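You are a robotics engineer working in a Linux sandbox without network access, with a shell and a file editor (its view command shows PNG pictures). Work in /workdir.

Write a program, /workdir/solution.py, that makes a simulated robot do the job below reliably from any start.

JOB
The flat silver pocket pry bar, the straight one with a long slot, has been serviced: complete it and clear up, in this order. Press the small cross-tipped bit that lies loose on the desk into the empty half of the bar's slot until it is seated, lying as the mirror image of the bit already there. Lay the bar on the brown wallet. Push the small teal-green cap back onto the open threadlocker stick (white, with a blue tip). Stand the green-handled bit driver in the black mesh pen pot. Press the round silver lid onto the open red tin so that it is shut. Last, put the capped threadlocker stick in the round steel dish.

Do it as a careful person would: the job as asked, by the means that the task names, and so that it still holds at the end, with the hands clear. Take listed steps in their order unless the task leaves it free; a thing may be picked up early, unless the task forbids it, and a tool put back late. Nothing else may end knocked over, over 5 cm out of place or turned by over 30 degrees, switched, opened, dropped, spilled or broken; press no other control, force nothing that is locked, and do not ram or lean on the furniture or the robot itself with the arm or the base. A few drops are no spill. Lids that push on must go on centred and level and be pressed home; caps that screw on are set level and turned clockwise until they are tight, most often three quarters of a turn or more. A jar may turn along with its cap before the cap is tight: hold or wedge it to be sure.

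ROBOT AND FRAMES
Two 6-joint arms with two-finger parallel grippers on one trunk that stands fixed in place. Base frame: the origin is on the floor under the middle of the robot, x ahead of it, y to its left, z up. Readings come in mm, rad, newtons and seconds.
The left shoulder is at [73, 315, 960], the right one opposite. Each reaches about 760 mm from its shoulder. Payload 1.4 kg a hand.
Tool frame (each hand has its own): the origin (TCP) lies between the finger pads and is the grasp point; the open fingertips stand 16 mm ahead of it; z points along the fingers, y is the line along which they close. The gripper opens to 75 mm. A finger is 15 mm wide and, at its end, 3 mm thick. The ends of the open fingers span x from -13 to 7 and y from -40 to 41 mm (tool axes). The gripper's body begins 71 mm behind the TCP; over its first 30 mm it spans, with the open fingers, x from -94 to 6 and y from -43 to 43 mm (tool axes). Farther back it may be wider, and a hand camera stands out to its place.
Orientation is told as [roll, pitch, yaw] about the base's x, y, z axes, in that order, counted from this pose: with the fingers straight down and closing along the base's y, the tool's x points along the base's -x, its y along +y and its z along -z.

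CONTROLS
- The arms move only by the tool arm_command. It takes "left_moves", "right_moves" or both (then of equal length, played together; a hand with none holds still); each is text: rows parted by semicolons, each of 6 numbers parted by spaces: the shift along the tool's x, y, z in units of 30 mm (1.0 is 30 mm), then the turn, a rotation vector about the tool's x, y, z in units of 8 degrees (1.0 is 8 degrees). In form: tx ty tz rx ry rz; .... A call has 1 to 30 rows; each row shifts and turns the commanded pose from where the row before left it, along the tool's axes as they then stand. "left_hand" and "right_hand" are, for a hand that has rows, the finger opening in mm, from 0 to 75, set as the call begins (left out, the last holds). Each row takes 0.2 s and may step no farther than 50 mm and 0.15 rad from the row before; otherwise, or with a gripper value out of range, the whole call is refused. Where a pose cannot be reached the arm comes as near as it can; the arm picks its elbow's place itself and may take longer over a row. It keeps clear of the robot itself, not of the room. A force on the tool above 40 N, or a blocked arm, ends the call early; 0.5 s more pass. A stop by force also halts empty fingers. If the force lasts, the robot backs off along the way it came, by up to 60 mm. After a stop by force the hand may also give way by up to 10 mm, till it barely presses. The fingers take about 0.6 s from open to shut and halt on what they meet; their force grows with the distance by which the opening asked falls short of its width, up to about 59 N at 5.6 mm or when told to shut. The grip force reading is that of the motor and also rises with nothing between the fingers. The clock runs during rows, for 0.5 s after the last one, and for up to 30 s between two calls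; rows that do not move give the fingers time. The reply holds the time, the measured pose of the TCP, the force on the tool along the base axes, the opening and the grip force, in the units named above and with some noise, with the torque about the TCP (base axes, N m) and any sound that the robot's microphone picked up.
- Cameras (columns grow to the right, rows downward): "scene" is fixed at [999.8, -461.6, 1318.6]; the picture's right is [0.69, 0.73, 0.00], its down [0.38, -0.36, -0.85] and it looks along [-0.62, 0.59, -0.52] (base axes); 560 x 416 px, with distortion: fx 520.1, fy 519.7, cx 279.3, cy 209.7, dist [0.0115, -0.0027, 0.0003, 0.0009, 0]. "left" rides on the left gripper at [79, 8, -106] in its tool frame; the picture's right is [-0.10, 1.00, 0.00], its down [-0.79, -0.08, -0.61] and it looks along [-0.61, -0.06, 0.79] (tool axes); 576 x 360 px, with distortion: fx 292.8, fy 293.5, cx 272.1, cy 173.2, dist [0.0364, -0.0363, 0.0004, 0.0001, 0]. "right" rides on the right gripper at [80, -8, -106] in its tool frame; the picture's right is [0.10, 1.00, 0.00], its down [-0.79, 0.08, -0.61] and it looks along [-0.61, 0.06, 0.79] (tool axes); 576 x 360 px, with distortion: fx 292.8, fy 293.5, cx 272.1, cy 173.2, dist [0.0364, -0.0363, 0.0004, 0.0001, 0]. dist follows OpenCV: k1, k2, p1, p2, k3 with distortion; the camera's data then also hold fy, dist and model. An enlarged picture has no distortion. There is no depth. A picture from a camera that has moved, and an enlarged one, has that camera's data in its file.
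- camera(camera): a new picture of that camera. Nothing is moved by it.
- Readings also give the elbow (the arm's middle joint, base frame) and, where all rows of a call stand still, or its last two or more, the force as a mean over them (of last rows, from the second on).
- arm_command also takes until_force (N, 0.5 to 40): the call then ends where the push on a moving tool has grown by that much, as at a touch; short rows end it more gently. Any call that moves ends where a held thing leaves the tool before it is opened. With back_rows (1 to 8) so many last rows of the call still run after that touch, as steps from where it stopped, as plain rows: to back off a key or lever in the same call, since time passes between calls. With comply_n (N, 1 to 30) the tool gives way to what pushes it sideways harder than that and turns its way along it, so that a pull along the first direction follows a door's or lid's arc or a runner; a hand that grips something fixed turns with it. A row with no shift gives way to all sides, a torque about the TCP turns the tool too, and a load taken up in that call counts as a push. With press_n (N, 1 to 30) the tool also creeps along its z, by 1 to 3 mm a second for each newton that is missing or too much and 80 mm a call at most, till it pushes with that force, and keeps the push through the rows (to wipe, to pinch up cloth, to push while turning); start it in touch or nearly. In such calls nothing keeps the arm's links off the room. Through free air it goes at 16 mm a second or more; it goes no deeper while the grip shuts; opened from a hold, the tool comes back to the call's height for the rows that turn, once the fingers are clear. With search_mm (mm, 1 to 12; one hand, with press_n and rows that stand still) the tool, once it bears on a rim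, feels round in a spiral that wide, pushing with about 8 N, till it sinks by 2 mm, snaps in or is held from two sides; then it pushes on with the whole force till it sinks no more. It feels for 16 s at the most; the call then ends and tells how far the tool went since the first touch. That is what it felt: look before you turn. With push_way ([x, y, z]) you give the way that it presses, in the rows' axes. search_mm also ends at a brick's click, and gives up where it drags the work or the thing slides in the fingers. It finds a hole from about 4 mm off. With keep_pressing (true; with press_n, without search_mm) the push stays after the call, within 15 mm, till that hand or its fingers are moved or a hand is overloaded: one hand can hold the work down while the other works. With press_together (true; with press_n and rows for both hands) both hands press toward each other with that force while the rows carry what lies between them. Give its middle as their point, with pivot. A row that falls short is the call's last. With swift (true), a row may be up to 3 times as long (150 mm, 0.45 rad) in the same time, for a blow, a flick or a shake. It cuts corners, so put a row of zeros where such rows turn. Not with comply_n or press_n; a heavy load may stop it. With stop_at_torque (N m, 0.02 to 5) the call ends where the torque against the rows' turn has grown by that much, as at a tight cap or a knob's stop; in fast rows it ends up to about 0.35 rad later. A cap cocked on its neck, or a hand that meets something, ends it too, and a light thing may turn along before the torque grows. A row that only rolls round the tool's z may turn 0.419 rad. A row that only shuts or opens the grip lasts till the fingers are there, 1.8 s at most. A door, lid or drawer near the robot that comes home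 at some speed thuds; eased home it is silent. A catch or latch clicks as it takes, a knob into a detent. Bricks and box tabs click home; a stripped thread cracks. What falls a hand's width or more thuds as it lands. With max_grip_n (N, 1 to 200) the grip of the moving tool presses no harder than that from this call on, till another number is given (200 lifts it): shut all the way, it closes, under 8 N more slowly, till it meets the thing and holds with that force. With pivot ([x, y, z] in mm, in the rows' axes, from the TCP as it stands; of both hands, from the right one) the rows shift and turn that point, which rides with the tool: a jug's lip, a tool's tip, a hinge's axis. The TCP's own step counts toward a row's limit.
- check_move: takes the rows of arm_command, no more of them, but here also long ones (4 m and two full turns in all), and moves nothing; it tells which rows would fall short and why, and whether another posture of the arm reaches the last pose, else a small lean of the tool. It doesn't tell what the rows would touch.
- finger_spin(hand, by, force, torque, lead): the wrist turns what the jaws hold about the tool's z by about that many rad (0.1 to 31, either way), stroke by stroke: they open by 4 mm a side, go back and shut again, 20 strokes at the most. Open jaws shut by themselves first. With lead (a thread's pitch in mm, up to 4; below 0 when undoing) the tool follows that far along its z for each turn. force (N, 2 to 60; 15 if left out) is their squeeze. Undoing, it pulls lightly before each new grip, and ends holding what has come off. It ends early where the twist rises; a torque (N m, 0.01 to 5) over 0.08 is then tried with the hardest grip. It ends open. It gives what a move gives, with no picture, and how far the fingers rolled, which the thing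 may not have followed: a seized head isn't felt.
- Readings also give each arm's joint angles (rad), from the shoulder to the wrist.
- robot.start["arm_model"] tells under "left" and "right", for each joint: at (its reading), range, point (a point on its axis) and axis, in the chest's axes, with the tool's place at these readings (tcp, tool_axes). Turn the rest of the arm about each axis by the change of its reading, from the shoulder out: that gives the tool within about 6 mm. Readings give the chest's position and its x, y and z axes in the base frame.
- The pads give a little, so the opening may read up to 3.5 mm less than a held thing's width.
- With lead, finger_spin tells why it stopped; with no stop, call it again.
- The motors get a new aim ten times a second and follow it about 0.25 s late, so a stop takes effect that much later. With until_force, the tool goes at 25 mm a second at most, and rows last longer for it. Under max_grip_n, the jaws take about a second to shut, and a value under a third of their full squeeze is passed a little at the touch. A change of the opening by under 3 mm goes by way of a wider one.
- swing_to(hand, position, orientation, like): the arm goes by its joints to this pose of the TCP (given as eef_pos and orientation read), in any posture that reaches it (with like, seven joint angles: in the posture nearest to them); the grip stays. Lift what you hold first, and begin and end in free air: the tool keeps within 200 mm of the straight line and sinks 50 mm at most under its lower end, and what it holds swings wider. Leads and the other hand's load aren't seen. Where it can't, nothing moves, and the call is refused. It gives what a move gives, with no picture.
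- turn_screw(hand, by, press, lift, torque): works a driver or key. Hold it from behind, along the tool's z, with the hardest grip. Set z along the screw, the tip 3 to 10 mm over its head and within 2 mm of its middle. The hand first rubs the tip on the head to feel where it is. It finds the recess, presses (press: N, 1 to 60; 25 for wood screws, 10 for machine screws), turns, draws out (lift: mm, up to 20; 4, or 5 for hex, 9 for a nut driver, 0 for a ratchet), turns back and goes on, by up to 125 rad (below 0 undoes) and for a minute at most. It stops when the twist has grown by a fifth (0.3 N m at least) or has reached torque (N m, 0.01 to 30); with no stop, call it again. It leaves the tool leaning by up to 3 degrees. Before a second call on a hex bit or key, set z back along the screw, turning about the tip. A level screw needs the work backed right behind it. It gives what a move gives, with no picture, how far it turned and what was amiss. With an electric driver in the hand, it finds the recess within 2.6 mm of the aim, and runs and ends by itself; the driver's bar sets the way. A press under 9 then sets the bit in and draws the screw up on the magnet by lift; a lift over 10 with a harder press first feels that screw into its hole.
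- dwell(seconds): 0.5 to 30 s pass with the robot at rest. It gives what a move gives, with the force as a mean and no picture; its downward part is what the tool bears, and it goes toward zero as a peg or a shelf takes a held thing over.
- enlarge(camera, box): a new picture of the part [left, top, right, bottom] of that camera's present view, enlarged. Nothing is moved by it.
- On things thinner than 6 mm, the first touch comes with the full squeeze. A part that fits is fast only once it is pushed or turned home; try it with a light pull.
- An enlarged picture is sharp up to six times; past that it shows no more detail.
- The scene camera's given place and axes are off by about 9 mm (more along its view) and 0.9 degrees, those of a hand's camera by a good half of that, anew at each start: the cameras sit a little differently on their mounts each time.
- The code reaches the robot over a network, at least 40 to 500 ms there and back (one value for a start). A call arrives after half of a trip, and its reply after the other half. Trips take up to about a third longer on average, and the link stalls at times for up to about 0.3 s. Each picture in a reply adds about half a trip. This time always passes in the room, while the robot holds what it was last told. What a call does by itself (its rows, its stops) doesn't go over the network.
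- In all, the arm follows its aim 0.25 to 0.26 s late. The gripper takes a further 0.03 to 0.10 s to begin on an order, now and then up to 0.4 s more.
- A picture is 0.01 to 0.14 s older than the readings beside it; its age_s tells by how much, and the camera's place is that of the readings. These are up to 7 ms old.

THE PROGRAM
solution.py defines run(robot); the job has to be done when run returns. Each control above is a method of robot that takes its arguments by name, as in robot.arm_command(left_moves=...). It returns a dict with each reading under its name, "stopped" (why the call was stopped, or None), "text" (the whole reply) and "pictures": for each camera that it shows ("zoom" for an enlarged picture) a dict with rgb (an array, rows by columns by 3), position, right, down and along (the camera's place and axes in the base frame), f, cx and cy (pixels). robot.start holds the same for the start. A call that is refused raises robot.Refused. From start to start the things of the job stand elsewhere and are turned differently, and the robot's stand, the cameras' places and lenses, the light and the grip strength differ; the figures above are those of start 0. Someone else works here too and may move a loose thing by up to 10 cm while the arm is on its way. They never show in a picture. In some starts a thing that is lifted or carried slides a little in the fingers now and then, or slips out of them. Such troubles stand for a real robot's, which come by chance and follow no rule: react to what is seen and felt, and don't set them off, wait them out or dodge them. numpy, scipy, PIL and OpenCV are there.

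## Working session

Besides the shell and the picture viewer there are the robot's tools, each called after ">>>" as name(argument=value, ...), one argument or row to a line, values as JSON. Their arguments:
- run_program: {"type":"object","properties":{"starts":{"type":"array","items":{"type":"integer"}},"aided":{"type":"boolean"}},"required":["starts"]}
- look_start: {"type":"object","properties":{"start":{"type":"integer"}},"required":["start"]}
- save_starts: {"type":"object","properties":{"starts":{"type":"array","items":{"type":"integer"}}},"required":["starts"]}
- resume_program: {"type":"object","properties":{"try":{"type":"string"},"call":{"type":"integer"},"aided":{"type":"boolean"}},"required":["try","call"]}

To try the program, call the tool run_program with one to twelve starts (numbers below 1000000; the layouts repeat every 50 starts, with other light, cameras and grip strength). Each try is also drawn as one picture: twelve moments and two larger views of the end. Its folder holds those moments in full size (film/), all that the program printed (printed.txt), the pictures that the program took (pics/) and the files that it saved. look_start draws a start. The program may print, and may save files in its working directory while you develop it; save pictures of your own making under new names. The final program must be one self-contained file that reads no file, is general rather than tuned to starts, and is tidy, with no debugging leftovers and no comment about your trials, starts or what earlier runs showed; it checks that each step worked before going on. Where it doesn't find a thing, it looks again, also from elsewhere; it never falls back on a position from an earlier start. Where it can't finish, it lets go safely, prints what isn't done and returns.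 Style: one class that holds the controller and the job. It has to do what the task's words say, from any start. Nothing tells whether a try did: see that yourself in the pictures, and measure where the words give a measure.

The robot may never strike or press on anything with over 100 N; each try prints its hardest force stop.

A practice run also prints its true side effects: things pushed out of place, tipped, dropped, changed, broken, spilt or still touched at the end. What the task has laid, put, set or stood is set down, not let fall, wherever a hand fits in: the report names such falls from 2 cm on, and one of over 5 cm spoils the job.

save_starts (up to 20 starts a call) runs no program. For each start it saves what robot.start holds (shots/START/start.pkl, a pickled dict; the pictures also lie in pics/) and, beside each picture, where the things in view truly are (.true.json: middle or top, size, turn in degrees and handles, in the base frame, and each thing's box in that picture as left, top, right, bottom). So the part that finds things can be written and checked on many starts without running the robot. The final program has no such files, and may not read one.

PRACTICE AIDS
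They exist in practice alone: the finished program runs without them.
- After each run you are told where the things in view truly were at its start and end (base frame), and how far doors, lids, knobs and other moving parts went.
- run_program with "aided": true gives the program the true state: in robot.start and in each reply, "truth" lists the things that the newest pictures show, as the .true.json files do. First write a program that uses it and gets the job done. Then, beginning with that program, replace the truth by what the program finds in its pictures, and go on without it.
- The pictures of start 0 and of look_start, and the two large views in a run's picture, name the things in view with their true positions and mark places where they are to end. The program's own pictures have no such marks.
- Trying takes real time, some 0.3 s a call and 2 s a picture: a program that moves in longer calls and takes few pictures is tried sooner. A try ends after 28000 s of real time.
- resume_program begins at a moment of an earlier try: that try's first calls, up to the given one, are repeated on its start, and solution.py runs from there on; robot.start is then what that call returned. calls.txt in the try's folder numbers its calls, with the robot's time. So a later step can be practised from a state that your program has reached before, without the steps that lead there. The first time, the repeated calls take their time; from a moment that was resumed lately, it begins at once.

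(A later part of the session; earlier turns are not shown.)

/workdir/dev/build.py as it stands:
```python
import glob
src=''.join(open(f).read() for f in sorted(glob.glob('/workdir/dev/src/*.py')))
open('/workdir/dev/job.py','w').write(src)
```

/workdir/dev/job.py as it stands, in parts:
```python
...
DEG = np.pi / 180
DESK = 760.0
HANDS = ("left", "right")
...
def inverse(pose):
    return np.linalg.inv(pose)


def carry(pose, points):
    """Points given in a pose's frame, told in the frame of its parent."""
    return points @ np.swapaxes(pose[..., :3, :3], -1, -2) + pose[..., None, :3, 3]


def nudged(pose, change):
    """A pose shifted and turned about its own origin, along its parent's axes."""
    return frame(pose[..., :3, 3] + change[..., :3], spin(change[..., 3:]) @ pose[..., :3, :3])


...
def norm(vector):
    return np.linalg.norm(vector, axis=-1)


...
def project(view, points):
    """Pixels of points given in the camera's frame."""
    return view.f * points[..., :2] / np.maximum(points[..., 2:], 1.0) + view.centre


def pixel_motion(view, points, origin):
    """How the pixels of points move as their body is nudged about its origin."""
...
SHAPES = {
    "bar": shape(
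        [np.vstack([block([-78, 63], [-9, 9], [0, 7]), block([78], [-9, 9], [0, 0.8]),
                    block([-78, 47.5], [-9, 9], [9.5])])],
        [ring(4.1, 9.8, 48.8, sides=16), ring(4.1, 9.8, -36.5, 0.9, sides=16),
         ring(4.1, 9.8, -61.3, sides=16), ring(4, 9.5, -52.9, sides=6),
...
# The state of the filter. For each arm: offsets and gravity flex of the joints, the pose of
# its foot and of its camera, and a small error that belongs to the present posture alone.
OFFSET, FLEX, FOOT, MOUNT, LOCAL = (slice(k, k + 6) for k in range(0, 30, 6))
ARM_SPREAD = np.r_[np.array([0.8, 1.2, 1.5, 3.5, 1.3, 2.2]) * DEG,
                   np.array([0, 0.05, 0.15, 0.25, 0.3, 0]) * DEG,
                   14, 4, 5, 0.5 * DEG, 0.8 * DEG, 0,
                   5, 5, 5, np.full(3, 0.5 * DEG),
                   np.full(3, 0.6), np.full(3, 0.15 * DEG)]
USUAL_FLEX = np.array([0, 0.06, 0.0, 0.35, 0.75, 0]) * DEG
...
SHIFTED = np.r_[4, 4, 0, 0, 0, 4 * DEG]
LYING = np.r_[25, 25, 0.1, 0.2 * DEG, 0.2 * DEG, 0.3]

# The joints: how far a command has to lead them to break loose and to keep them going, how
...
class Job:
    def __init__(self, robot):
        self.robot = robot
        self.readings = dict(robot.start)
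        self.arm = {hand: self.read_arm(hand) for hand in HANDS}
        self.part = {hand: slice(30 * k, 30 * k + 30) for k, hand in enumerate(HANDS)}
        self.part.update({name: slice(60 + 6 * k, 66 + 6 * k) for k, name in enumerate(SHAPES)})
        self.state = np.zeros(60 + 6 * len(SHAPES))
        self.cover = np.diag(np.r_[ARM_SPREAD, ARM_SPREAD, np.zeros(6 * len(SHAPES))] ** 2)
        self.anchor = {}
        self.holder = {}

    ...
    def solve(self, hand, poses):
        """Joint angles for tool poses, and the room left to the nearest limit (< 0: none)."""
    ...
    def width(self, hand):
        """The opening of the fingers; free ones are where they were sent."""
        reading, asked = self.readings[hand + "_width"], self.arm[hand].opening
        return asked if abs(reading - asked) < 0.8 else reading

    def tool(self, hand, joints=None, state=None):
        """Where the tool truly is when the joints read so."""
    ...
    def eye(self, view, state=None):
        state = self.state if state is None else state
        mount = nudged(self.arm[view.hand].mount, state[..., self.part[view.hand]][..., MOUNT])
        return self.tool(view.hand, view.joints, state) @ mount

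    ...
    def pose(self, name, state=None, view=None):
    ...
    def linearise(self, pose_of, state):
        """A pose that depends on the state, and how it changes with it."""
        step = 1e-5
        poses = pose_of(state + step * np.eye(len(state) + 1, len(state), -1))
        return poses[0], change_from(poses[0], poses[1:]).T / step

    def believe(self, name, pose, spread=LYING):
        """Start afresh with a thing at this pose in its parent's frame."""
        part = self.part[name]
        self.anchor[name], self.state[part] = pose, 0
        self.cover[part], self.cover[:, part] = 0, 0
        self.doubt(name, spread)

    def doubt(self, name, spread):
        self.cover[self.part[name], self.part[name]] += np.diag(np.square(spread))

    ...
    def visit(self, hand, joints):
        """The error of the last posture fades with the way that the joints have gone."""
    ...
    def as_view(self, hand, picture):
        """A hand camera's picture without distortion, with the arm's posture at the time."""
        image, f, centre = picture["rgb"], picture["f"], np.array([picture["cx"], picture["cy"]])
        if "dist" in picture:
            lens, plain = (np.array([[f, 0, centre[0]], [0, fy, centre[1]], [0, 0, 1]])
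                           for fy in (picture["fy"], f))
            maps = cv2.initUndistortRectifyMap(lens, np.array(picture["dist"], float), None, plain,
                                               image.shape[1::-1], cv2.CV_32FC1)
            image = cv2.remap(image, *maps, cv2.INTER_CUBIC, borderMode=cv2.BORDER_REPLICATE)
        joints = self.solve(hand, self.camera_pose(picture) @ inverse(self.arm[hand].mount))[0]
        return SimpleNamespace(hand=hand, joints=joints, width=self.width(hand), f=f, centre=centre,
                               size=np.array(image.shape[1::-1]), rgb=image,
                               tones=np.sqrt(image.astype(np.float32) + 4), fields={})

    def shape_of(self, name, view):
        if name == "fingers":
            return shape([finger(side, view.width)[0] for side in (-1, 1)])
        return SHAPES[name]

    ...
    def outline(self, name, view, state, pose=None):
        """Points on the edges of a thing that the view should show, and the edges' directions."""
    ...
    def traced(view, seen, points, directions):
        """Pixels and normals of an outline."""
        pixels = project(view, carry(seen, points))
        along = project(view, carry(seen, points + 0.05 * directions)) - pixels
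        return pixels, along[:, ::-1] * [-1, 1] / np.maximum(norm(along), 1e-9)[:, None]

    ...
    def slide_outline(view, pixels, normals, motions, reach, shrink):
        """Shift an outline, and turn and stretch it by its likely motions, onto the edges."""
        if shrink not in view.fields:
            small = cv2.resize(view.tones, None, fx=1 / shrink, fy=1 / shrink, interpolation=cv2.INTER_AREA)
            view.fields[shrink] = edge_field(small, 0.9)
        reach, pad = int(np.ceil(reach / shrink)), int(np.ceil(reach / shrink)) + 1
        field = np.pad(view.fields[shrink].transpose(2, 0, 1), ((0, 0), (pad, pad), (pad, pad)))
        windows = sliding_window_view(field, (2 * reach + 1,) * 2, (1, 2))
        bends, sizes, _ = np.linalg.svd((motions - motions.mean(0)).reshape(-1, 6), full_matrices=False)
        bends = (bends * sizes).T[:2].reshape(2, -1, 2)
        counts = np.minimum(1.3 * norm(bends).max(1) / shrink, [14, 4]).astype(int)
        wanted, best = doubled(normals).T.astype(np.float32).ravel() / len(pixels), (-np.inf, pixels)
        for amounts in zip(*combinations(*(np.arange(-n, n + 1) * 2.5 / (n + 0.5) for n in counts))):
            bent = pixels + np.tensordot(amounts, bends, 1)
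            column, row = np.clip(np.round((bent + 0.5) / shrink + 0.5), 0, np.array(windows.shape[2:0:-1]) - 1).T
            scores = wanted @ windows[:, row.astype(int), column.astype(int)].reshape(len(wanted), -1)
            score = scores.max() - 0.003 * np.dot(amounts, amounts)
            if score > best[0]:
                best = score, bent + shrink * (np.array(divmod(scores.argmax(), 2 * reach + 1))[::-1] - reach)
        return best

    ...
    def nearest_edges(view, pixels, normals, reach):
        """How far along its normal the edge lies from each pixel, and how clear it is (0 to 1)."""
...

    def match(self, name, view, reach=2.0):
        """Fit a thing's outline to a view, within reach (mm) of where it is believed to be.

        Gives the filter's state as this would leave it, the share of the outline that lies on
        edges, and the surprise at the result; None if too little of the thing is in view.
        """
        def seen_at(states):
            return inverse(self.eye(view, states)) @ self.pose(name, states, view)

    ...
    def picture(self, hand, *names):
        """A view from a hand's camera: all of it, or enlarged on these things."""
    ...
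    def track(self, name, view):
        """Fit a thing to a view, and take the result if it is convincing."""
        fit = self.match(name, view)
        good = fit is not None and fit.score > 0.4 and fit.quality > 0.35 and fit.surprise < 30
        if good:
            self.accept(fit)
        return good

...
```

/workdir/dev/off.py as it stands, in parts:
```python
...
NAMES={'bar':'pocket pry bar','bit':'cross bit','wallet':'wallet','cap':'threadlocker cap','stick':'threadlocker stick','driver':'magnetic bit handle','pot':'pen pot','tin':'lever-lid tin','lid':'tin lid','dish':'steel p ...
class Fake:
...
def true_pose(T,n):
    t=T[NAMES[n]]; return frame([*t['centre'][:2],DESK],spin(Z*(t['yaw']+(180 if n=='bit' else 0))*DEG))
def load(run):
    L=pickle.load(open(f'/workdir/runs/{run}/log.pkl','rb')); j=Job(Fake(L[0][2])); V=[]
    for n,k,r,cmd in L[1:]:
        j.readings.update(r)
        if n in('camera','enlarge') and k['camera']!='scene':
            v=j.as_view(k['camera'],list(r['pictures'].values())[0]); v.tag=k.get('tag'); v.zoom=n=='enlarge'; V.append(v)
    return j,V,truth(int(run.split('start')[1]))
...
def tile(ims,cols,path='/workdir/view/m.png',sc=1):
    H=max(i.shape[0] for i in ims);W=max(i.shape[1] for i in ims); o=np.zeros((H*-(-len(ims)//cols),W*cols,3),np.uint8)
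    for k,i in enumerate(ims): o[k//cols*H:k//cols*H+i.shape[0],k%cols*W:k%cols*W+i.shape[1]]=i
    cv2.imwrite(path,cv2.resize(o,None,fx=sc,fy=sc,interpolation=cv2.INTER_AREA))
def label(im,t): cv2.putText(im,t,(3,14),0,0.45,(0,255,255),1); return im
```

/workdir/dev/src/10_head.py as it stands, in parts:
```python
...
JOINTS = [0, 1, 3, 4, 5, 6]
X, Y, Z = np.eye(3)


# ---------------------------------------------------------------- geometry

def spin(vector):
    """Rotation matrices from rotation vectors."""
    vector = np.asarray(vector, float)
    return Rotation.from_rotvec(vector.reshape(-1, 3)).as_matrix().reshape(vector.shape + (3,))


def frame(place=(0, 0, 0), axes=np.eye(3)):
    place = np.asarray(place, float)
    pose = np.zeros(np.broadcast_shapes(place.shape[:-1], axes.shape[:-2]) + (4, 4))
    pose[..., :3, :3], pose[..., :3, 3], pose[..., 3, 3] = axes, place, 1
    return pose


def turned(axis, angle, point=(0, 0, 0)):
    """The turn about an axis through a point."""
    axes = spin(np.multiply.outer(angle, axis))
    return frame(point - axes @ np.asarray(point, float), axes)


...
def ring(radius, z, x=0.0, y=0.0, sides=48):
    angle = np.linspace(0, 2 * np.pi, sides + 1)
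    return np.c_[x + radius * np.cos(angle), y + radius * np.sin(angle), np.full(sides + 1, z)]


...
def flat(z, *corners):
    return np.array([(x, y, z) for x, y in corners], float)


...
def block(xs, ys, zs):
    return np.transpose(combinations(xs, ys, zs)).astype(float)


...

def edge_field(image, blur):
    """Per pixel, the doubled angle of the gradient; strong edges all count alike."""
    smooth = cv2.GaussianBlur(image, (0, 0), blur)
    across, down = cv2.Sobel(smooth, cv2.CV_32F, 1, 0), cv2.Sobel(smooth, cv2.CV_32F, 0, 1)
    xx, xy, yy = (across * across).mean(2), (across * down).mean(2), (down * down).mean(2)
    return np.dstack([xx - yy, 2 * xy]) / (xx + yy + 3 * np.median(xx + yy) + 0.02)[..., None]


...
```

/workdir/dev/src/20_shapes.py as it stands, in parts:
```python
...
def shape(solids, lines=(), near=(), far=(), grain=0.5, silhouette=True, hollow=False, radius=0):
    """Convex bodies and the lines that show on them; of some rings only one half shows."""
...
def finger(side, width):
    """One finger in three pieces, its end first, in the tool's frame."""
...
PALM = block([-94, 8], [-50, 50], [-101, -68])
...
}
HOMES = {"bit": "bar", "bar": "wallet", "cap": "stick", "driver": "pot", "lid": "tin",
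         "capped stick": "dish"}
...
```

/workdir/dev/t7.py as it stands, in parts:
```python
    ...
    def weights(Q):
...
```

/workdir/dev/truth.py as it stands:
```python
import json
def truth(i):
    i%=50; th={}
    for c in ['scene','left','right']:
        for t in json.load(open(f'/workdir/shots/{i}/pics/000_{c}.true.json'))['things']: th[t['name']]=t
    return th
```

View /workdir/view/m.png

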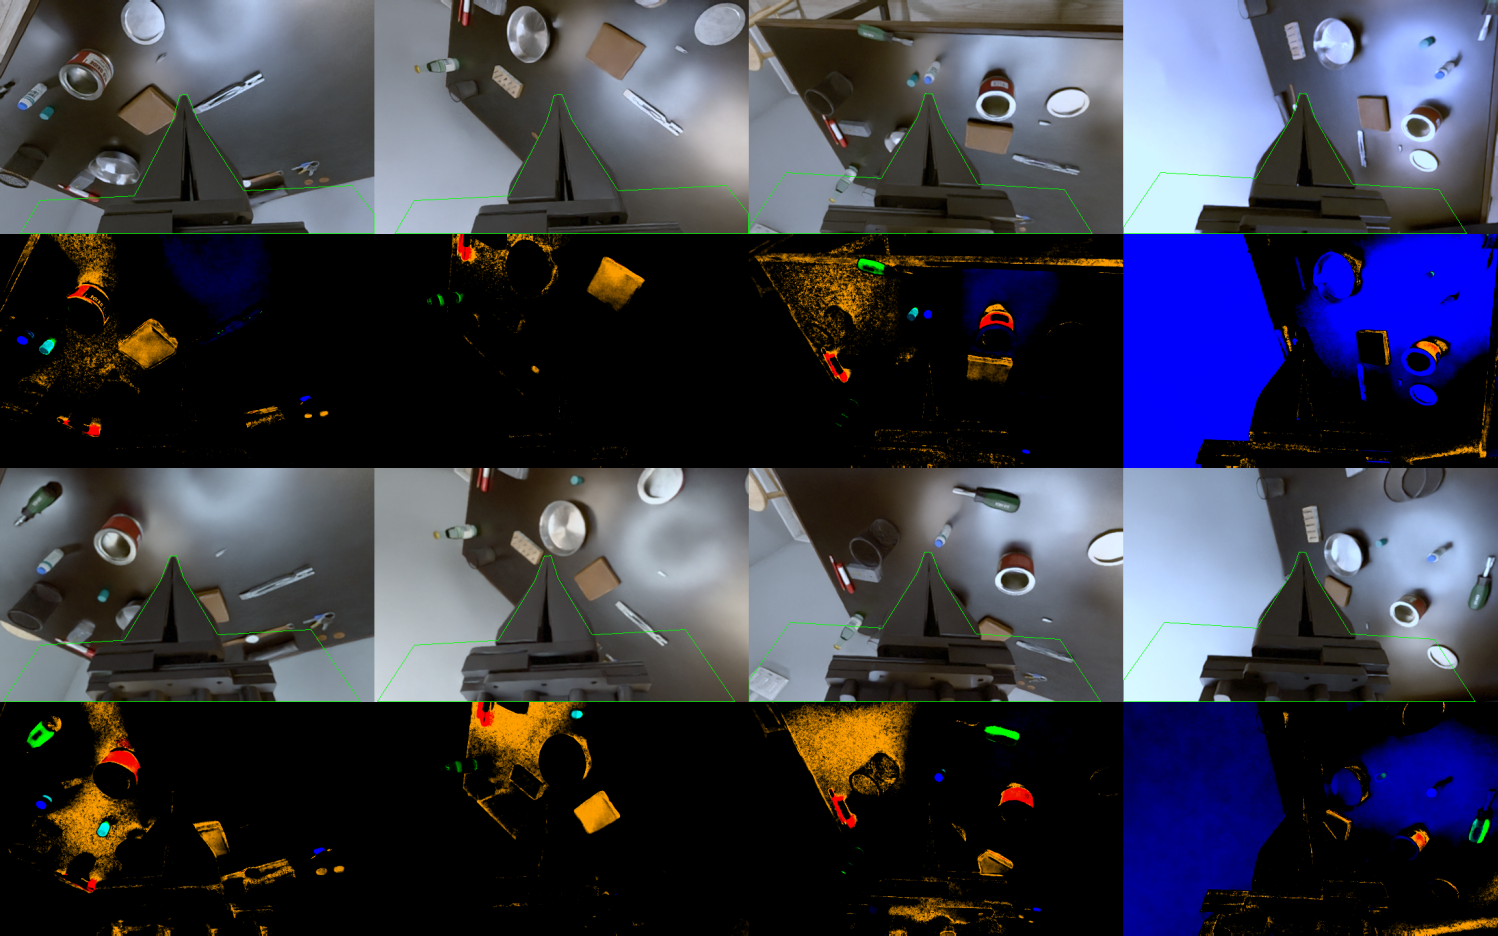

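```bash
cd /workdir && python - <<'E'
import re
p='dev/src/30_model.py'; s=open(p).read()
s=s.replace('''np.full(3, 0.6), np.full(3, 0.15 * DEG)]''','''np.full(3, 1.0), np.full(3, 0.22 * DEG)]''')
s=s.replace('''        self.part.update({name: slice(60 + 6 * k, 66 + 6 * k) for k, name in enumerate(SHAPES)})
        self.state = np.zeros(60 + 6 * len(SHAPES))
        self.cover = np.diag(np.r_[ARM_SPREAD, ARM_SPREAD, np.zeros(6 * len(SHAPES))] ** 2)
''','''        self.part.update({name: slice(60 + 6 * k, 66 + 6 * k) for k, name in enumerate([*SHAPES, "glance"])})
        self.state = np.zeros(self.part["glance"].stop)
        self.cover = np.diag(np.r_[ARM_SPREAD, ARM_SPREAD, self.state[60:]] ** 2)
''')
s=s.replace('''        part = self.part[name]
        self.anchor[name], self.state[part] = pose, 0
        self.cover[part], self.cover[:, part] = 0, 0
        self.doubt(name, spread)
''','''        self.anchor[name] = pose
        self.reset(name, np.diag(np.square(spread)))

    def reset(self, name, cover):
        part = self.part[name]
        self.state[part], self.cover[part], self.cover[:, part] = 0, 0, 0
        self.cover[part, part] = cover
''')
s=s.replace('''# its foot and of its camera, and a small error that belongs to the present posture alone.
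''','''# its foot and of its camera, and a small error that belongs to the present posture alone. Then
# come the pose of each thing, and the "glance": the error of a single fit to a single picture.
''')
open(p,'w').write(s)
p='dev/src/40_see.py'; s=open(p).read()
a=s.index('    def match(self')
s=s[:a]+'''    def seen_pose(self, name, view, state):
        """A thing's pose in the camera's frame, and how it changes with the state."""
        return self.linearise(lambda states: nudged(
            inverse(self.eye(view, states)) @ self.pose(name, states, view), states[:, self.part["glance"]]), state)

    def glance(self, name, view):
        """Make room in the filter for the error of one more fit, which is largest in depth."""
        self.visit(view.hand, view.joints)
        ray, grain = (inverse(self.eye(view)) @ self.pose(name, None, view))[:3, 3], self.shape_of(name, view).grain
        cover = np.diag(np.r_[np.full(3, 0.5 * grain), np.full(3, 0.7 * DEG)] ** 2)
        cover[:3, :3] += np.outer(ray, ray) * 0.005 ** 2
        self.reset("glance", cover)

    def weigh(self, state, slopes, rows, misses, weights):
        """The filter's answer to misses in a picture, which were measured at this state."""
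        facts, spread = rows.T @ (weights[:, None] * rows), slopes @ self.cover @ slopes.T
        gain = self.cover @ slopes.T @ np.linalg.inv(np.eye(6) + facts @ spread)
        step = gain @ (rows.T @ (weights * misses) + facts @ slopes @ (state - self.state))
        cover, moved = self.cover - gain @ facts @ slopes @ self.cover, slopes @ step
        return SimpleNamespace(state=self.state + step, cover=(cover + cover.T) / 2,
                               surprise=moved @ np.linalg.solve(spread, moved))

    def accept(self, fit):
        self.state, self.cover = fit.state, fit.cover

    def pin(self, name, view, point, pixel, error):
        """Fit one point of a thing to a pixel, which may be off by this error (mm)."""
        self.glance(name, view)
        state = self.state
        for _ in range(3):
            seen, slopes = self.seen_pose(name, view, state)
            spot = carry(seen, point)
            fit = self.weigh(state, slopes, pixel_motion(view, spot, seen[:3, 3])[0], pixel - project(view, spot)[0],
                             np.full(2, (spot[0, 2] / view.f / error) ** 2))
            state = fit.state
        return fit

    def match(self, name, view, reach=1.5):
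        """Fit a thing's outline to a view, within reach (mm) of where it may be.

        Gives the filter's state as this would leave it, how well the outline lies on edges,
        and the surprise at the result; None if too little of the thing is in view.
        """
        self.glance(name, view)
        state = self.state
        seen, slopes = self.seen_pose(name, view, state)
        points, directions, share = self.outline(name, view, state)
        if len(points) < 12 or share < 0.12:
            return None
        depth = carry(seen, points)[:, 2].mean()
        pixels, normals = self.traced(view, seen, points, directions)
        motions = pixel_motion(view, carry(seen, points), seen[:3, 3]) @ np.linalg.cholesky(
            slopes @ self.cover @ slopes.T)
        reach = min(reach * view.f / depth + 2.5 * norm(motions.mean(0)).max(), 30 * view.f / depth)
        shrink = max(round(self.shape_of(name, view).grain * view.f / depth), int(reach / 45) + 1)
        score, goal = self.slide_outline(view, pixels, normals, motions, reach, shrink)
        for search in (0, 0, 3.5, 2.5, 2.0, 1.5):
            if search in (3.5, 2.0):
                points, directions, share = self.outline(name, view, state)
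                if len(points) < 12:
                    return None
            pixels, normals = self.traced(view, seen, points, directions)
            rows = pixel_motion(view, carry(seen, points), seen[:3, 3])
            trust = 24 / max(len(points), 24) / (0.4 ** 2 + (0.12 * view.f / depth) ** 2)
            if search:
                misses, clear = self.nearest_edges(view, pixels, normals, search)
                rows, left = np.einsum("nk,nkj->nj", normals, rows), misses
                for _ in range(3):
                    fit = self.weigh(state, slopes, rows, misses, trust * clear / (1 + (2 * left / search) ** 2) ** 2)
                    left = misses - rows @ slopes @ (fit.state - state)
            else:
                fit = self.weigh(state, slopes, rows.reshape(-1, 6), (goal - pixels).ravel(),
                                 np.full(goal.size, trust / 4))
            state = fit.state
            seen, slopes = self.seen_pose(name, view, state)
        fit.score, fit.share = score, share
        fit.quality = np.mean(clear * (abs(left) < 0.7 + 0.1 * view.f / depth))
        return fit

'''
open(p,'w').write(s)
E
cat > dev/v3.py <<'E'
from off import *
from scipy import ndimage
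RUNS=['013_start%d'%s for s in (1,8,10,12,13,14,17,19,25,30,34,36)]+['012_start3','012_start5']
def calib(run):
    j,V,T=load(run); L=pickle.load(open(f'/workdir/runs/{run}/log.pkl','rb'))
    for n,k,r,c in L[:27]:
        for t in r.get('truth',[]): T[t['name']]=t
    V=V[:10]
    for v in V:
        if v.zoom: j.track('fingers',v)
    V=[v for v in V if not v.zoom]
    for n in NAMES: j.believe(n,true_pose(T,n),np.r_[.5,.5,.1,.003,.003,.01])
    C=[]
    for v in V:
        t=cv2.GaussianBlur(v.tones,(0,0),1.5); u,w=t[...,0]-t[...,1],t[...,2]-t[...,1]
        for n,m,z in (('cap',(u<-1.5)&(abs(w)<1),14),('stick',w>2,66)):
            lab,k=ndimage.label(m); p=project(v,carry(inverse(j.eye(v))@j.pose(n),z*Z))[0]
            for i in range(1,k+1):
                c=np.array(ndimage.center_of_mass(lab==i))[::-1]
                if (lab==i).sum()>15 and norm(c-p)<50 and np.all(c>12) and np.all(c<v.size-12): C.append((n,v,z,c))
    for n,v,z,c in C:
        f=j.pin(n,v,z*Z,c,3)
        if f.surprise<14: j.accept(f)
    for v in V:
        for n in ['lid','wallet','tin','bar','stick','cap']: j.track(n,v)
    return j,V,T
if __name__=='__main__':
    S={}; PT={'cap':[0,0,14],'stick':[0,0,66.5],'wallet':[0,0,18],'driver':[-35,0,15],'tin':None,'lid':[0,0,3],'body':[0,0,30],'desk':None}
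    out={}
    for run in RUNS:
        j,V,T=calib(run); R=[]
        for v in V:
            for n in ['lid','wallet','tin','bar']:
                f=j.match(n,v)
                if f and f.share>.9: R.append(f.quality)
        print(run,np.round(np.percentile(R,[10,50]),2),[ (j.state[j.part[h]][OFFSET]/DEG).round(1) for h in HANDS],[j.state[j.part[h]][FOOT][:3].round() for h in HANDS])
        out[run]=(j.state,j.cover,j.anchor)
        for v in V:
            e=j.eye(v); t=cv2.GaussianBlur(v.tones,(0,0),1)
            for n,p in PT.items():
                if n=='desk':
                    P=np.c_[np.random.uniform(400,700,6),np.random.uniform(-300,400,6),np.full(6,DESK)]
                else:
                    m='stick' if n=='body' else n
                    if j.outline(m,v,j.state)[2]<.6: continue
                    if n=='tin': d=e[:3,3]-j.pose(n)[:3,3]; d[2]=0; P=(j.pose(n)[:3,3]+d/norm(d)*36+12*Z)[None]
                    else: P=carry(j.pose(m),np.array(p,float))
                for q in project(v,carry(inverse(e),P)):
                    if np.all(q>3) and np.all(q<v.size-3): S.setdefault(n,[]).append(t[int(q[1]+.5),int(q[0]+.5)])
    pickle.dump(out,open('/workdir/dev/cal.pkl','wb'))
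    im=np.full((600,700,3),255,np.uint8)
    for (n,s),c in zip(S.items(),[(160,160,0),(255,0,0),(0,120,220),(0,160,0),(0,0,255),(255,0,255),(255,180,255),(90,90,90)]):
        s=np.array(s); u,w=s[:,0]-s[:,1],s[:,2]-s[:,1]
        print(n,len(s),'u',np.percentile(u,[5,50,95]),'w',np.percentile(w,[5,50,95]),'g',np.percentile(s[:,1],[5,50,95]))
        for a,b in zip(u,w): cv2.circle(im,(int(300+a*55),int(330-b*55)),2,c,-1)
    cv2.line(im,(300,0),(300,600),0,1); cv2.line(im,(0,330),(700,330),0,1); cv2.imwrite('/workdir/view/m.png',im)
E
cd dev && time python v3.py
```

```text
013_start1 [0.5  0.65] [array([ 0. , -1.3,  0.8, -0.9,  1.1,  1.8]), array([-0.7, -0. , -0.7,  2. , -1.9,  1.5])] [array([-1., -4., -5.]), array([ 6., -0., -7.])]
013_start8 [0.42 0.59] [array([-0.3, -0.8,  0.3,  3.4, -1.3, -1.6]), array([-0.1,  0.4, -1.2, -4.4, -0.6, -0.9])] [array([17., -1., -7.]), array([-24.,   0.,  -4.])]
013_start10 [0.49 0.59] [array([-0. , -1.5,  0.8,  0.9, -0.2, -1.6]), array([ 0.2, -0.5,  0.7,  3.4,  0.4,  1.9])] [array([ 9., -2., -8.]), array([19.,  2., -3.])]
013_start12 [0.53 0.66] [array([ 0. , -0.4,  0.8, -0.2,  0.6, -2.1]), array([-0.8,  0.1, -1.1,  1.8, -1.1, -4.2])] [array([ 5., -5., -2.]), array([ 4.,  5., -9.])]
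013_start13 [0.47 0.66] [array([ 0.1, -1. ,  1. ,  1.2,  0.8, -1.4]), array([-0.2,  0.2,  1.2, -0.2,  0.3, -1.9])] [array([11., -5., -6.]), array([-0.,  6., -1.])]
013_start14 [0.38 0.53] [array([ 0.7, -2.2,  1. ,  2.9,  1.6,  3.2]), array([-0.8,  0. , -0.6,  5.3, -0.7, -3.7])] [array([18., -3., -8.]), array([16.,  6., -8.])]
013_start17 [0.32 0.57] [array([ 1.1, -2.8, -3. ,  1.8,  0.6, -2.6]), array([-0.5, -0.3,  0. , -0.6,  0.1,  3.7])] [array([-11.,   8.,  -8.]), array([-2.,  0.,  0.])]
013_start19 [0.36 0.63] [array([ 0.3, -2.3,  1.7,  4.3, -0.2,  4.1]), array([ 0.5, -0.4, -0.4,  2.1,  2.3, -1.7])] [array([25.,  2., -9.]), array([ 8.,  4., -5.])]
013_start25 [0.43 0.69] [array([ 0.3, -0.8,  1.1,  1.2,  0.9, -2. ]), array([-0.4,  0.1,  0.3,  1.9, -0.4, -0.8])] [array([12., -5., -8.]), array([ 8.,  2., -1.])]
013_start30 [0.42 0.66] [array([-0. , -0.8,  0.6,  0.6,  0.8, -0.6]), array([-0.3,  0.5, -1.3,  2.2,  0.1, -2.3])] [array([ 7., -4., -7.]), array([ 4.,  4., -7.])]
013_start34 [0.43 0.61] [array([-0.8, -1. ,  0.6, -0.7, -1.5,  1.9]), array([ 0.3, -0.1,  1. , -4.9,  1.7,  0.9])] [array([-1., -2., -6.]), array([-13.,   7.,  -2.])]
013_start36 [0.37 0.62] [array([-0.5, -1.2,  0.6, -0.7, -0.8,  0.8]), array([ 0.2, -0.4,  0.6, -2.1,  0.7, -0.3])] [array([ 0., -4., -5.]), array([-5.,  1.,  3.])]
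012_start3 [0.49 0.64] [array([-0.3, -1.1,  0.7, -0.4, -1.4,  1.8]), array([ 0.1,  0.5, -1.6,  0.6,  0.6, -0.8])] [array([ 4.,  2., -6.]), array([-3.,  3., -6.])]
012_start5 [0.33 0.49] [array([ 0.8, -1.4, -0.1,  2.9,  2.4, -1.1]), array([-0.7,  0.1,  0.2,  1.5, -0.6,  1.3])] [array([12., -7., -8.]), array([ 8.,  2., -4.])]
stick 78 u [-2.79 -2.07 -1.18] w [2.77 3.66 4.04] g [ 9.09 10.55 11.68]
driver 80 u [-1.28 -0.52  0.18] w [-1.75 -1.08 -0.64] g [ 7.67 10.3  12.9 ]
tin 82 u [1.01 2.89 4.03] w [-1.85 -1.18 -0.52] g [3.46 5.49 9.03]
lid 79 u [-0.2   0.37  1.08] w [-1.25 -0.66  0.  ] g [ 8.23 14.34 16.09]
body 78 u [-0.83 -0.14  0.45] w [-1.02 -0.56 -0.03] g [ 7.58 10.65 12.98]
desk 588 u [-0.17  0.46  1.5 ] w [-1.76 -0.53  0.1 ] g [ 3.9   7.71 12.66]
cap 76 u [-4.38 -3.1  -1.65] w [-0.66 -0.33  0.12] g [ 8.41 10.46 12.63]
wallet 84 u [1.55 1.9  2.29] w [-2.26 -1.83 -1.42] g [ 8.56  9.47 10.21]
real	0m53.706s
user	1m39.847s
sys	0m2.289s
```

View /workdir/view/m.png

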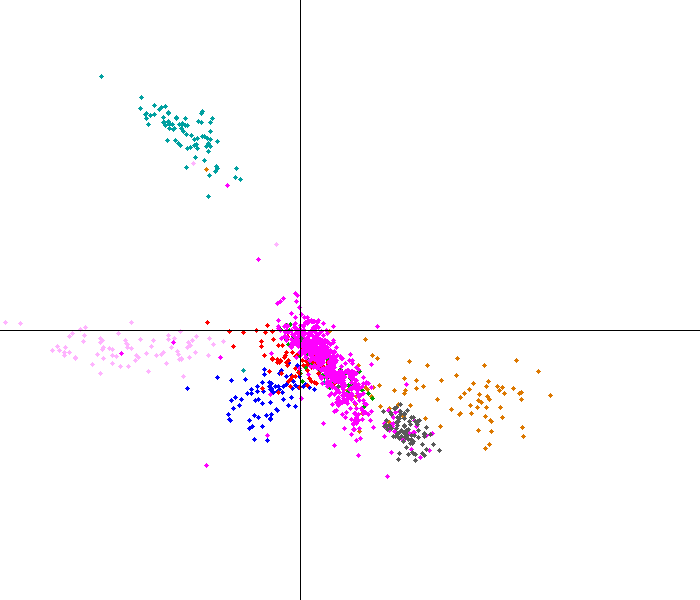

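```bash
cd /workdir && python - <<'E'
p='dev/src/10_head.py'; s=open(p).read()
s=s.replace('''def edge_field(image, blur):
    """Per pixel, the doubled angle of the gradient; strong edges all count alike."""
    smooth = cv2.GaussianBlur(image, (0, 0), blur)
''','''def edge_field(image, floor=None):
    """Per pixel, the doubled angle of the gradient; edges well above the floor all count alike."""
    smooth = np.atleast_3d(cv2.GaussianBlur(image, (0, 0), 0.9))
''').replace('''    across, down = cv2.Sobel(smooth, cv2.CV_32F, 1, 0), cv2.Sobel(smooth, cv2.CV_32F, 0, 1)
''','''    down, across = np.gradient(8 * smooth, axis=(0, 1))
''').replace('''    return np.dstack([xx - yy, 2 * xy]) / (xx + yy + 3 * np.median(xx + yy) + 0.02)[..., None]
''','''    return np.dstack([xx - yy, 2 * xy]) / (xx + yy + (floor or 3 * np.median(xx + yy) + 0.02))[..., None]


def ramp(value, low, high):
    return np.clip((value - low) / (high - low), 0, 1)


def cues(tones):
    """Per pixel, how well it shows each colour, and how much lighter it is than what is around."""
    red, green, blue = cv2.split(cv2.GaussianBlur(tones, (0, 0), 0.8))
    warm, cold = red - green, blue - green
    maps = {"teal": ramp(-warm - np.maximum(cold, 0), 1.0, 2.0), "blue": ramp(cold, 1.3, 2.6),
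            "red": ramp(warm + 0.7 * cold, 1.0, 1.8), "light": (green - cv2.blur(green, (151, 151))) / 4}
    maps["brown"] = ramp(warm, 1.1, 1.6) * (1 - maps["red"])
    maps["green"] = ramp(-warm - 0.8 * cold, 0.4, 1.0) * (1 - maps["teal"])
    return maps


def stencil(cue, corners, yaw):
    """The kernel that answers 1 to a patch of this outline on the chart, or to its edge."""
    reach = int(norm(corners[:, :2]).max() / CELL) + 8
    pixels = cv2.convexHull(np.int32((carry(turned(Z, yaw), corners)[:, :2] / CELL + reach + 0.5) * 4))
    patch = cv2.fillConvexPoly(np.zeros((8 * reach + 4,) * 2, np.float32), pixels, 1)
    patch = cv2.resize(patch, None, fx=0.25, fy=0.25, interpolation=cv2.INTER_AREA)
    if cue == "edge":
        field = edge_field(patch, 8)
        return field / norm(field).sum()
    around = cv2.dilate(patch, np.ones((3, 3)), iterations=6) - cv2.dilate(patch, np.ones((3, 3)), iterations=2)
    return np.atleast_3d(patch / patch.sum() - around / around.sum())
''')
s=s.replace('''X, Y, Z = np.eye(3)
''','''X, Y, Z = np.eye(3)

# The chart: a picture of the desk from straight above, in which things are searched for.
CELL, CORNER, CELLS = 2.0, np.array([100.0, -640.0]), (400, 640)
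''')
open(p,'w').write(s)
p='dev/src/40_see.py'; s=open(p).read()
s=s.replace('edge_field(small, 0.9)','edge_field(small)')
open(p,'w').write(s)
p='dev/src/20_shapes.py'; s=open(p).read()
s=s.replace('''HOMES = {''','''
# What gives each thing away on the chart: a cue within, or an edge along, a level outline.
BAR, BIT = block([-78, 76], [-9, 9], [8]), flat(3.5, (-12.5, -3.6), (-12.5, 3.6), (7, 3), (12, 0), (7, -3))
WALLET, HANDLE = block([-54, 54], [-45, 45], [16]), block([-58, 5], [-11, 11], [13])
MARKS = {
    "cap": [("teal", ring(10, 13))],
    "stick": [("blue", ring(7.4, 66)), ("blue", ring(6, 66)), ("busy", ring(10, 30))],
    "wallet": [("brown", WALLET), ("edge", WALLET)],
    "tin": [("red", ring(38, 22)), ("edge", ring(36.5, 56)), ("edge", ring(28, 52.5))],
    "dish": [("edge", ring(73, 42)), ("light", ring(66, 20))],
    "lid": [("edge", ring(34, 6)), ("edge", ring(27.7, 7)), ("light", ring(34, 6))],
    "pot": [("edge", ring(39, 96)), ("edge", ring(39, 96)), ("edge", ring(39, 2))],
    "driver": [("green", HANDLE), ("edge", HANDLE), ("busy", block([18, 61], [-5, 5], [11]))],
    "bar": [("edge", BAR), ("light", BAR), ("busy", BAR)],
    "bit": [("edge", BIT), ("light", BIT), ("busy", BIT)],
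}
HOMES = {''')
open(p,'w').write(s)
open('dev/src/45_find.py','w').write('''    # ------------------------------------------------------------ searching

    def chart(self, views, cue, height):
        """One cue of all these views, laid out on the level plane at this height over the desk."""
        total, weights = 0, 0.2
        for view in views:
            back = inverse(self.eye(view))
            plane = np.c_[back[:3, :2] * CELL, carry(back, np.r_[CORNER, DESK + height])[0]]
            warp = np.vstack([view.f * plane[:2] + np.outer(view.centre, plane[2]), plane[2]])

            def laid(image):
                return cv2.warpPerspective(image, warp, CELLS, flags=cv2.INTER_LINEAR | cv2.WARP_INVERSE_MAP)

            if cue in ("edge", "busy"):
                layer = edge_field(laid(view.tones), 1.5)
                layer = layer if cue == "edge" else norm(layer)
            else:
                layer = laid(view.cues[cue])
            depth = plane[2, 0] * np.arange(CELLS[0]) + plane[2, 1] * np.arange(CELLS[1])[:, None] + plane[2, 2]
            weight = (laid(view.free) * ramp(-depth, -800, -350) * (depth > 0))[..., None].astype(np.float32)
            total, weights = total + weight * np.atleast_3d(layer), weights + weight
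        return total / weights

    def sightings(self, name, views, count):
        """The likeliest poses of a thing that rests on the desk, each with its score."""
        charts = [self.chart(views, cue, corners[0, 2]) for cue, corners in MARKS[name]]
        yaws = np.arange(0, 1 if SHAPES[name].radius else 360 if name == "driver" else 180, 7.5) * DEG
        scores = np.zeros((len(yaws), *CELLS[::-1]), np.float32)
        for score, yaw in zip(scores, yaws):
            for chart, (cue, corners) in zip(charts, MARKS[name]):
                layers = zip(cv2.split(chart), cv2.split(stencil(cue, corners, yaw)))
                score += np.minimum(sum(cv2.filter2D(layer, -1, kernel) for layer, kernel in layers), 1) / len(charts)
        places = CORNER + CELL * np.stack(np.indices(CELLS[::-1])[::-1], -1)
        reach = np.minimum(*(norm(places - arm.points[0, :2]) for arm in self.arm.values()))
        best, found = scores.max(0) * (reach < 860), []
        for _ in range(count):
            cell = np.unravel_index(best.argmax(), best.shape)
            found.append((best[cell], frame([*places[cell], DESK], spin(yaws[scores[:, *cell].argmax()] * Z))))
            best[norm(places - places[cell]) < SHAPES[name].half[0] + 10] = 0
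        return found

    def calibrate(self, views):
        """Learn the arms' errors from how the coloured things shift from view to view."""
        found = [(*self.sightings(name, [view], 1)[0], name, view) for name in LANDMARKS for view in views]
        marks = []
        for score, pose, name, view in sorted(found, key=lambda item: -item[0]):
            point = MARKS[name][0][1][0] * Z
            pixel = project(view, carry(inverse(self.eye(view)) @ pose, point))[0]
            if score > 0.4 and self.outline(name, view, self.state, pose)[2] > 0.5:
                marks.append((name, view, point, pixel, pose))
        for name, view, point, pixel, pose in marks:
            if name not in self.anchor:
                self.believe(name, pose, LOST)
            fit = self.pin(name, view, point, pixel, LANDMARKS[name])
            if fit.surprise < 14:
                self.accept(fit)

''')
p='dev/src/20_shapes.py'; s=open(p).read()
s=s.replace('''HOMES = {''','''LANDMARKS = {"cap": 2.5, "stick": 2.5, "wallet": 5, "tin": 5}
HOMES = {''')
open(p,'w').write(s)
p='dev/src/30_model.py'; s=open(p).read()
s=s.replace('''LYING = np.r_[25, 25, 0.1, 0.2 * DEG, 0.2 * DEG, 0.3]
''','''LYING = np.r_[7, 7, 0.1, 0.2 * DEG, 0.2 * DEG, 5 * DEG]
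LOST = np.r_[100, 100, LYING[2:]]
''').replace('14, 4, 5, 0.5','14, 4, 7, 0.5')
open(p,'w').write(s)
p='dev/src/40_see.py'; s=open(p).read()
s=s.replace('''        return SimpleNamespace(hand=hand, joints=joints, width=self.width(hand), f=f, centre=centre,
                               size=np.array(image.shape[1::-1]), rgb=image,
                               tones=np.sqrt(image.astype(np.float32) + 4), fields={})
''','''        view = SimpleNamespace(hand=hand, joints=joints, width=self.width(hand), f=f, centre=centre,
                               size=np.array(image.shape[1::-1]), rgb=image,
                               tones=np.sqrt(image.astype(np.float32) + 4), fields={})
        view.cues, free = cues(view.tones), np.pad(np.ones(view.size[::-1] - 2, np.uint8), 1)
        for part in [PALM, *finger(-1, view.width), *finger(1, view.width)]:
            pixels = project(view, carry(inverse(self.eye(view)) @ self.tool(hand, joints), part))
            cv2.fillConvexPoly(free, cv2.convexHull(np.int32(pixels)), 0)
        view.free = ramp(cv2.distanceTransform(free, cv2.DIST_L2, 3), 6, 12)
        return view
''')
open(p,'w').write(s)
E
cat > dev/v4.py <<'E'
from off import *
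import time
RUNS=['013_start%d'%s for s in (1,8,10,12,13,14,17,19,25,30,34,36)]+['012_start3','012_start5']
def prep(run):
    L=pickle.load(open(f'/workdir/runs/{run}/log.pkl','rb')); j=Job(Fake(L[0][2])); V=[]; T=truth(int(run.split('start')[1]))
    for n,k,r,c in L[1:27]:
        for t in r.get('truth',[]): T[t['name']]=t
        j.readings.update(r)
        for h in HANDS:
            if h+'_hand' in k: j.arm[h].opening=k[h+'_hand']
        if n in('camera','enlarge') and k['camera']!='scene' and len(V)<8:
            v=j.as_view(k['camera'],list(r['pictures'].values())[0])
            if n=='enlarge': j.track('fingers',v)
            else: V.append(v)
    return j,V,T
if __name__=='__main__':
  for run in [RUNS[int(a)] for a in sys.argv[1:]] or RUNS:
    j,V,T=prep(run); t=time.time()
    acc=[]; A=j.accept; j.accept=lambda f:(acc.append(1),A(f)); P=j.pin; su=[]
    def pin(*a): f=P(*a); su.append(a[0][0]+a[1].hand[0]+'%.0f'%f.surprise); return f
    j.pin=pin
    j.calibrate(V); t1=time.time()-t; o=''
    for n in MARKS:
        S=j.sightings(n,V,3); e=[norm(p[:2,3]-T[NAMES[n]]['centre'][:2]) for s,p in S]; k=int(np.argmin(e))
        o+=' %s%s %.0f %.2f/%.2f'%('' if k==0 and e[0]<25 else '***%d'%k,n,e[k],S[k][0],S[k==0][0])
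    print(run[4:],'%.0f %.0fs'%(t1,time.time()-t),len(acc),[s for s in su if int(s[2:])>13],o,flush=True)
E
cd dev && python v4.py 0 1 2 3
```

```text
start1 37 64s 23 []  cap 11 0.75/0.09 stick 12 0.61/0.16 wallet 13 0.78/0.19 tin 13 0.55/0.15 dish 11 0.65/0.30 lid 12 0.72/0.37 pot 8 0.39/0.21 driver 7 0.51/0.30 bar 11 0.54/0.41 ***1bit 366 0.46/0.53
start8 37 61s 19 []  cap 14 0.70/0.24 stick 11 0.65/0.16 wallet 13 0.68/0.19 tin 11 0.49/0.14 dish 18 0.70/0.30 lid 8 0.72/0.38 pot 17 0.36/0.21 driver 16 0.48/0.23 bar 14 0.48/0.38 ***1bit 324 0.46/0.47
start10 34 58s 21 []  cap 13 0.74/0.13 stick 13 0.65/0.18 wallet 11 0.78/0.27 tin 12 0.56/0.20 dish 13 0.81/0.32 lid 11 0.65/0.41 pot 10 0.48/0.25 driver 14 0.55/0.31 bar 8 0.57/0.39 ***1bit 118 0.47/0.51
start12 38 68s 18 ['cl1351']  cap 8 0.66/0.23 stick 11 0.64/0.14 wallet 15 0.72/0.22 tin 12 0.56/0.17 dish 13 0.81/0.36 lid 10 0.71/0.38 pot 6 0.39/0.21 driver 9 0.48/0.28 bar 13 0.63/0.38 bit 8 0.55/0.53
```

```bash
cd /workdir && python - <<'E'
p='dev/src/10_head.py'; s=open(p).read()
a=s.index('    smooth = np.atleast_3d'); b=s.index('def ramp')
s=s[:a]+'''    layers = cv2.split(cv2.GaussianBlur(image, (0, 0), 0.9))
    slopes = [(cv2.Sobel(layer, -1, 1, 0), cv2.Sobel(layer, -1, 0, 1)) for layer in layers]
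    xx, xy, yy = (sum(slope[i] * slope[k] for slope in slopes) / len(layers) for i, k in ((0, 0), (0, 1), (1, 1)))
    strength = xx + yy + (floor or 3 * np.median(xx + yy) + 0.02)
    return cv2.merge([(xx - yy) / strength, 2 * xy / strength])


'''+s[b:]
open(p,'w').write(s)
p='dev/src/45_find.py'; s=open(p).read()
a=s.index('            if cue in ("edge", "busy"):'); b=s.index('    def sightings')
s=s[:a]+'''            layer = edge_field(laid(view.tones[..., 1]), 1.5) if cue == "edge" else laid(view.cues[cue])
            depth = np.add.outer(np.float32(plane[2, 1] * np.arange(CELLS[1]) + plane[2, 2]),
                                 np.float32(plane[2, 0] * np.arange(CELLS[0])))
            weight = laid(view.free) * ramp(depth, 800, 350) * (depth > 0)
            total, weights = total + weight * np.array(cv2.split(layer)), weights + weight
        return total / weights

'''+s[b:]
s=s.replace('zip(cv2.split(chart), cv2.split(stencil','zip(chart, cv2.split(stencil')
s=s.replace('''        yaws = np.arange(0, 1 if SHAPES[name].radius else 360 if name == "driver" else 180, 7.5) * DEG
''','''        yaws = np.arange(0, *TURNS.get(name, [1])) * DEG
''')
open(p,'w').write(s)
p='dev/src/10_head.py'; s=open(p).read()
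s=s.replace('''    maps["green"] =''','''    maps["busy"] = norm(edge_field(tones, 2.0))
    maps["green"] =''').replace("return np.atleast_3d(patch / patch.sum() - around / around.sum())","return patch / patch.sum() - around / around.sum()")
open(p,'w').write(s)
p='dev/src/20_shapes.py'; s=open(p).read()
s=s.replace('''LANDMARKS =''','''TURNS = {"wallet": (180, 15), "driver": (360, 10), "bar": (180, 5), "bit": (180, 15)}
LANDMARKS =''')
open(p,'w').write(s)
E
cat > dev/v5.py <<'E'
from v4 import *
import cProfile,pstats
j,V,T=prep(RUNS[int(sys.argv[1])])
pr=cProfile.Profile(); pr.enable(); j.calibrate(V); 
S={n:j.sightings(n,V,5) for n in MARKS}; pr.disable(); pstats.Stats(pr).sort_stats('tottime').print_stats(6)
a=j.chart(V,'light',3.5)[0]*100+100; b=j.chart(V,'busy',3.5)[0]*255; c=norm(j.chart(V,'edge',3.5).transpose(1,2,0))*255; d=norm(j.chart(V,'edge',96).transpose(1,2,0))*355
ims=[cv2.cvtColor(np.clip(x,0,255).astype(np.uint8),cv2.COLOR_GRAY2BGR) for x in (a,b,c,d)]
for s,p in S['bit']:
    q=((p[:2,3]-CORNER)/CELL).astype(int); cv2.circle(ims[0],tuple(q),12,(0,0,255)); cv2.putText(ims[0],'%.2f'%s,tuple(q+12),0,.4,(0,255,255))
tile(ims,4)
E
cd dev && python v5.py 0 | grep -v '^$' | cut -c1-150
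```

```text
         1069972 function calls in 39.896 seconds
   Ordered by: internal time
   List reduced from 222 to 6 due to restriction <6>
   ncalls  tottime  percall  cumtime  percall filename:lineno(function)
      755   34.872    0.046   34.872    0.046 {filter2D}
      560    0.771    0.001    0.771    0.001 {warpPerspective}
     3860    0.729    0.000    0.729    0.000 {method 'reduce' of 'numpy.ufunc' objects}
       42    0.613    0.015   39.517    0.941 /workdir/dev/job.py:745(sightings)
       98    0.235    0.002    2.234    0.023 /workdir/dev/job.py:727(chart)
```

View /workdir/view/m.png

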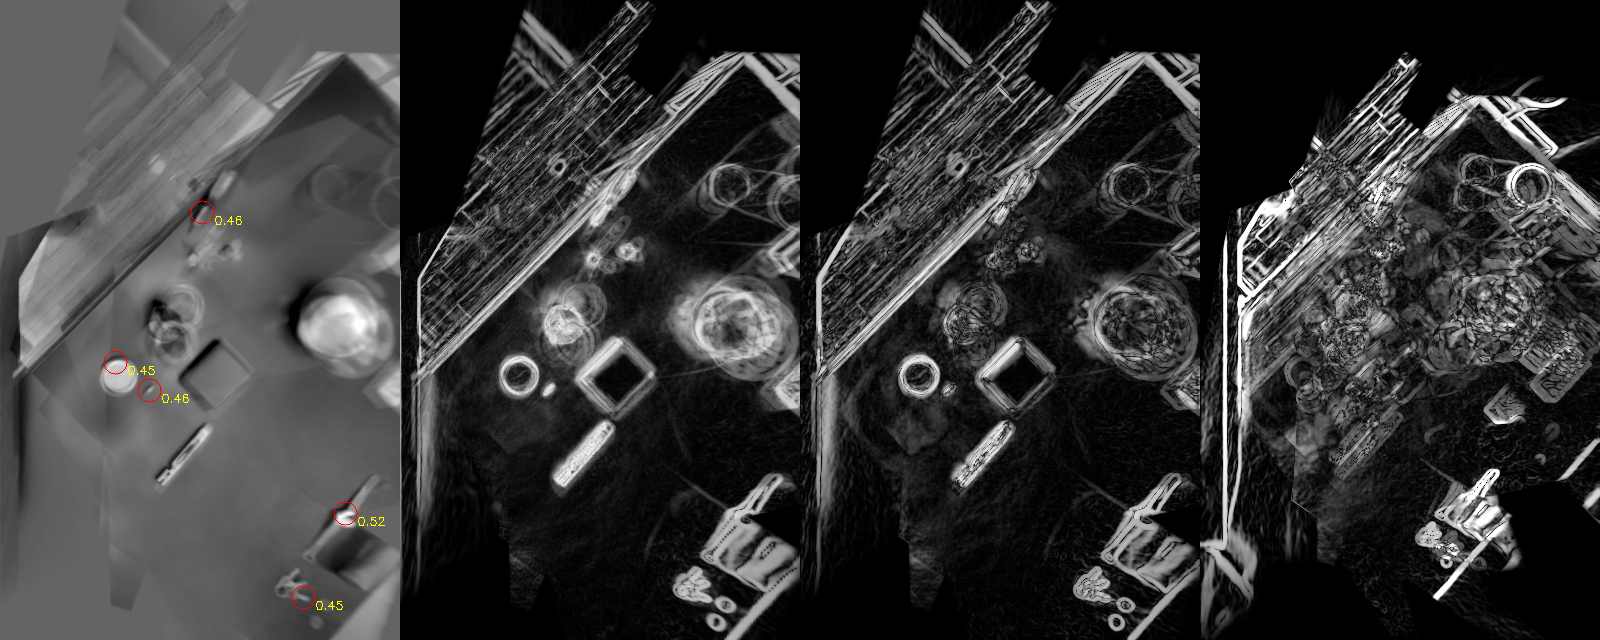

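```bash
cd /workdir && python - <<'E'
import cv2,numpy as np,time
from scipy.signal import fftconvolve
a=np.random.rand(640,400).astype(np.float32)
for n in (29,63,95):
    k=np.random.rand(n,n).astype(np.float32)
    for nm,f in (('f2d',lambda:cv2.filter2D(a,-1,k)),('mt',lambda:cv2.matchTemplate(np.pad(a,n//2),k,cv2.TM_CCORR)),('fft',lambda:fftconvolve(a,k,'same'))):
        t=time.time(); [f() for _ in range(10)]; print(n,nm,round((time.time()-t)*100,1),end='; ')
E
```

```text
29 f2d 46.3; 29 mt 2.1; 29 fft 4.2; 63 f2d 48.9; 63 mt 3.5; 63 fft 4.9; 95 f2d 29.5; 95 mt 2.8; 95 fft 5.1; 
```

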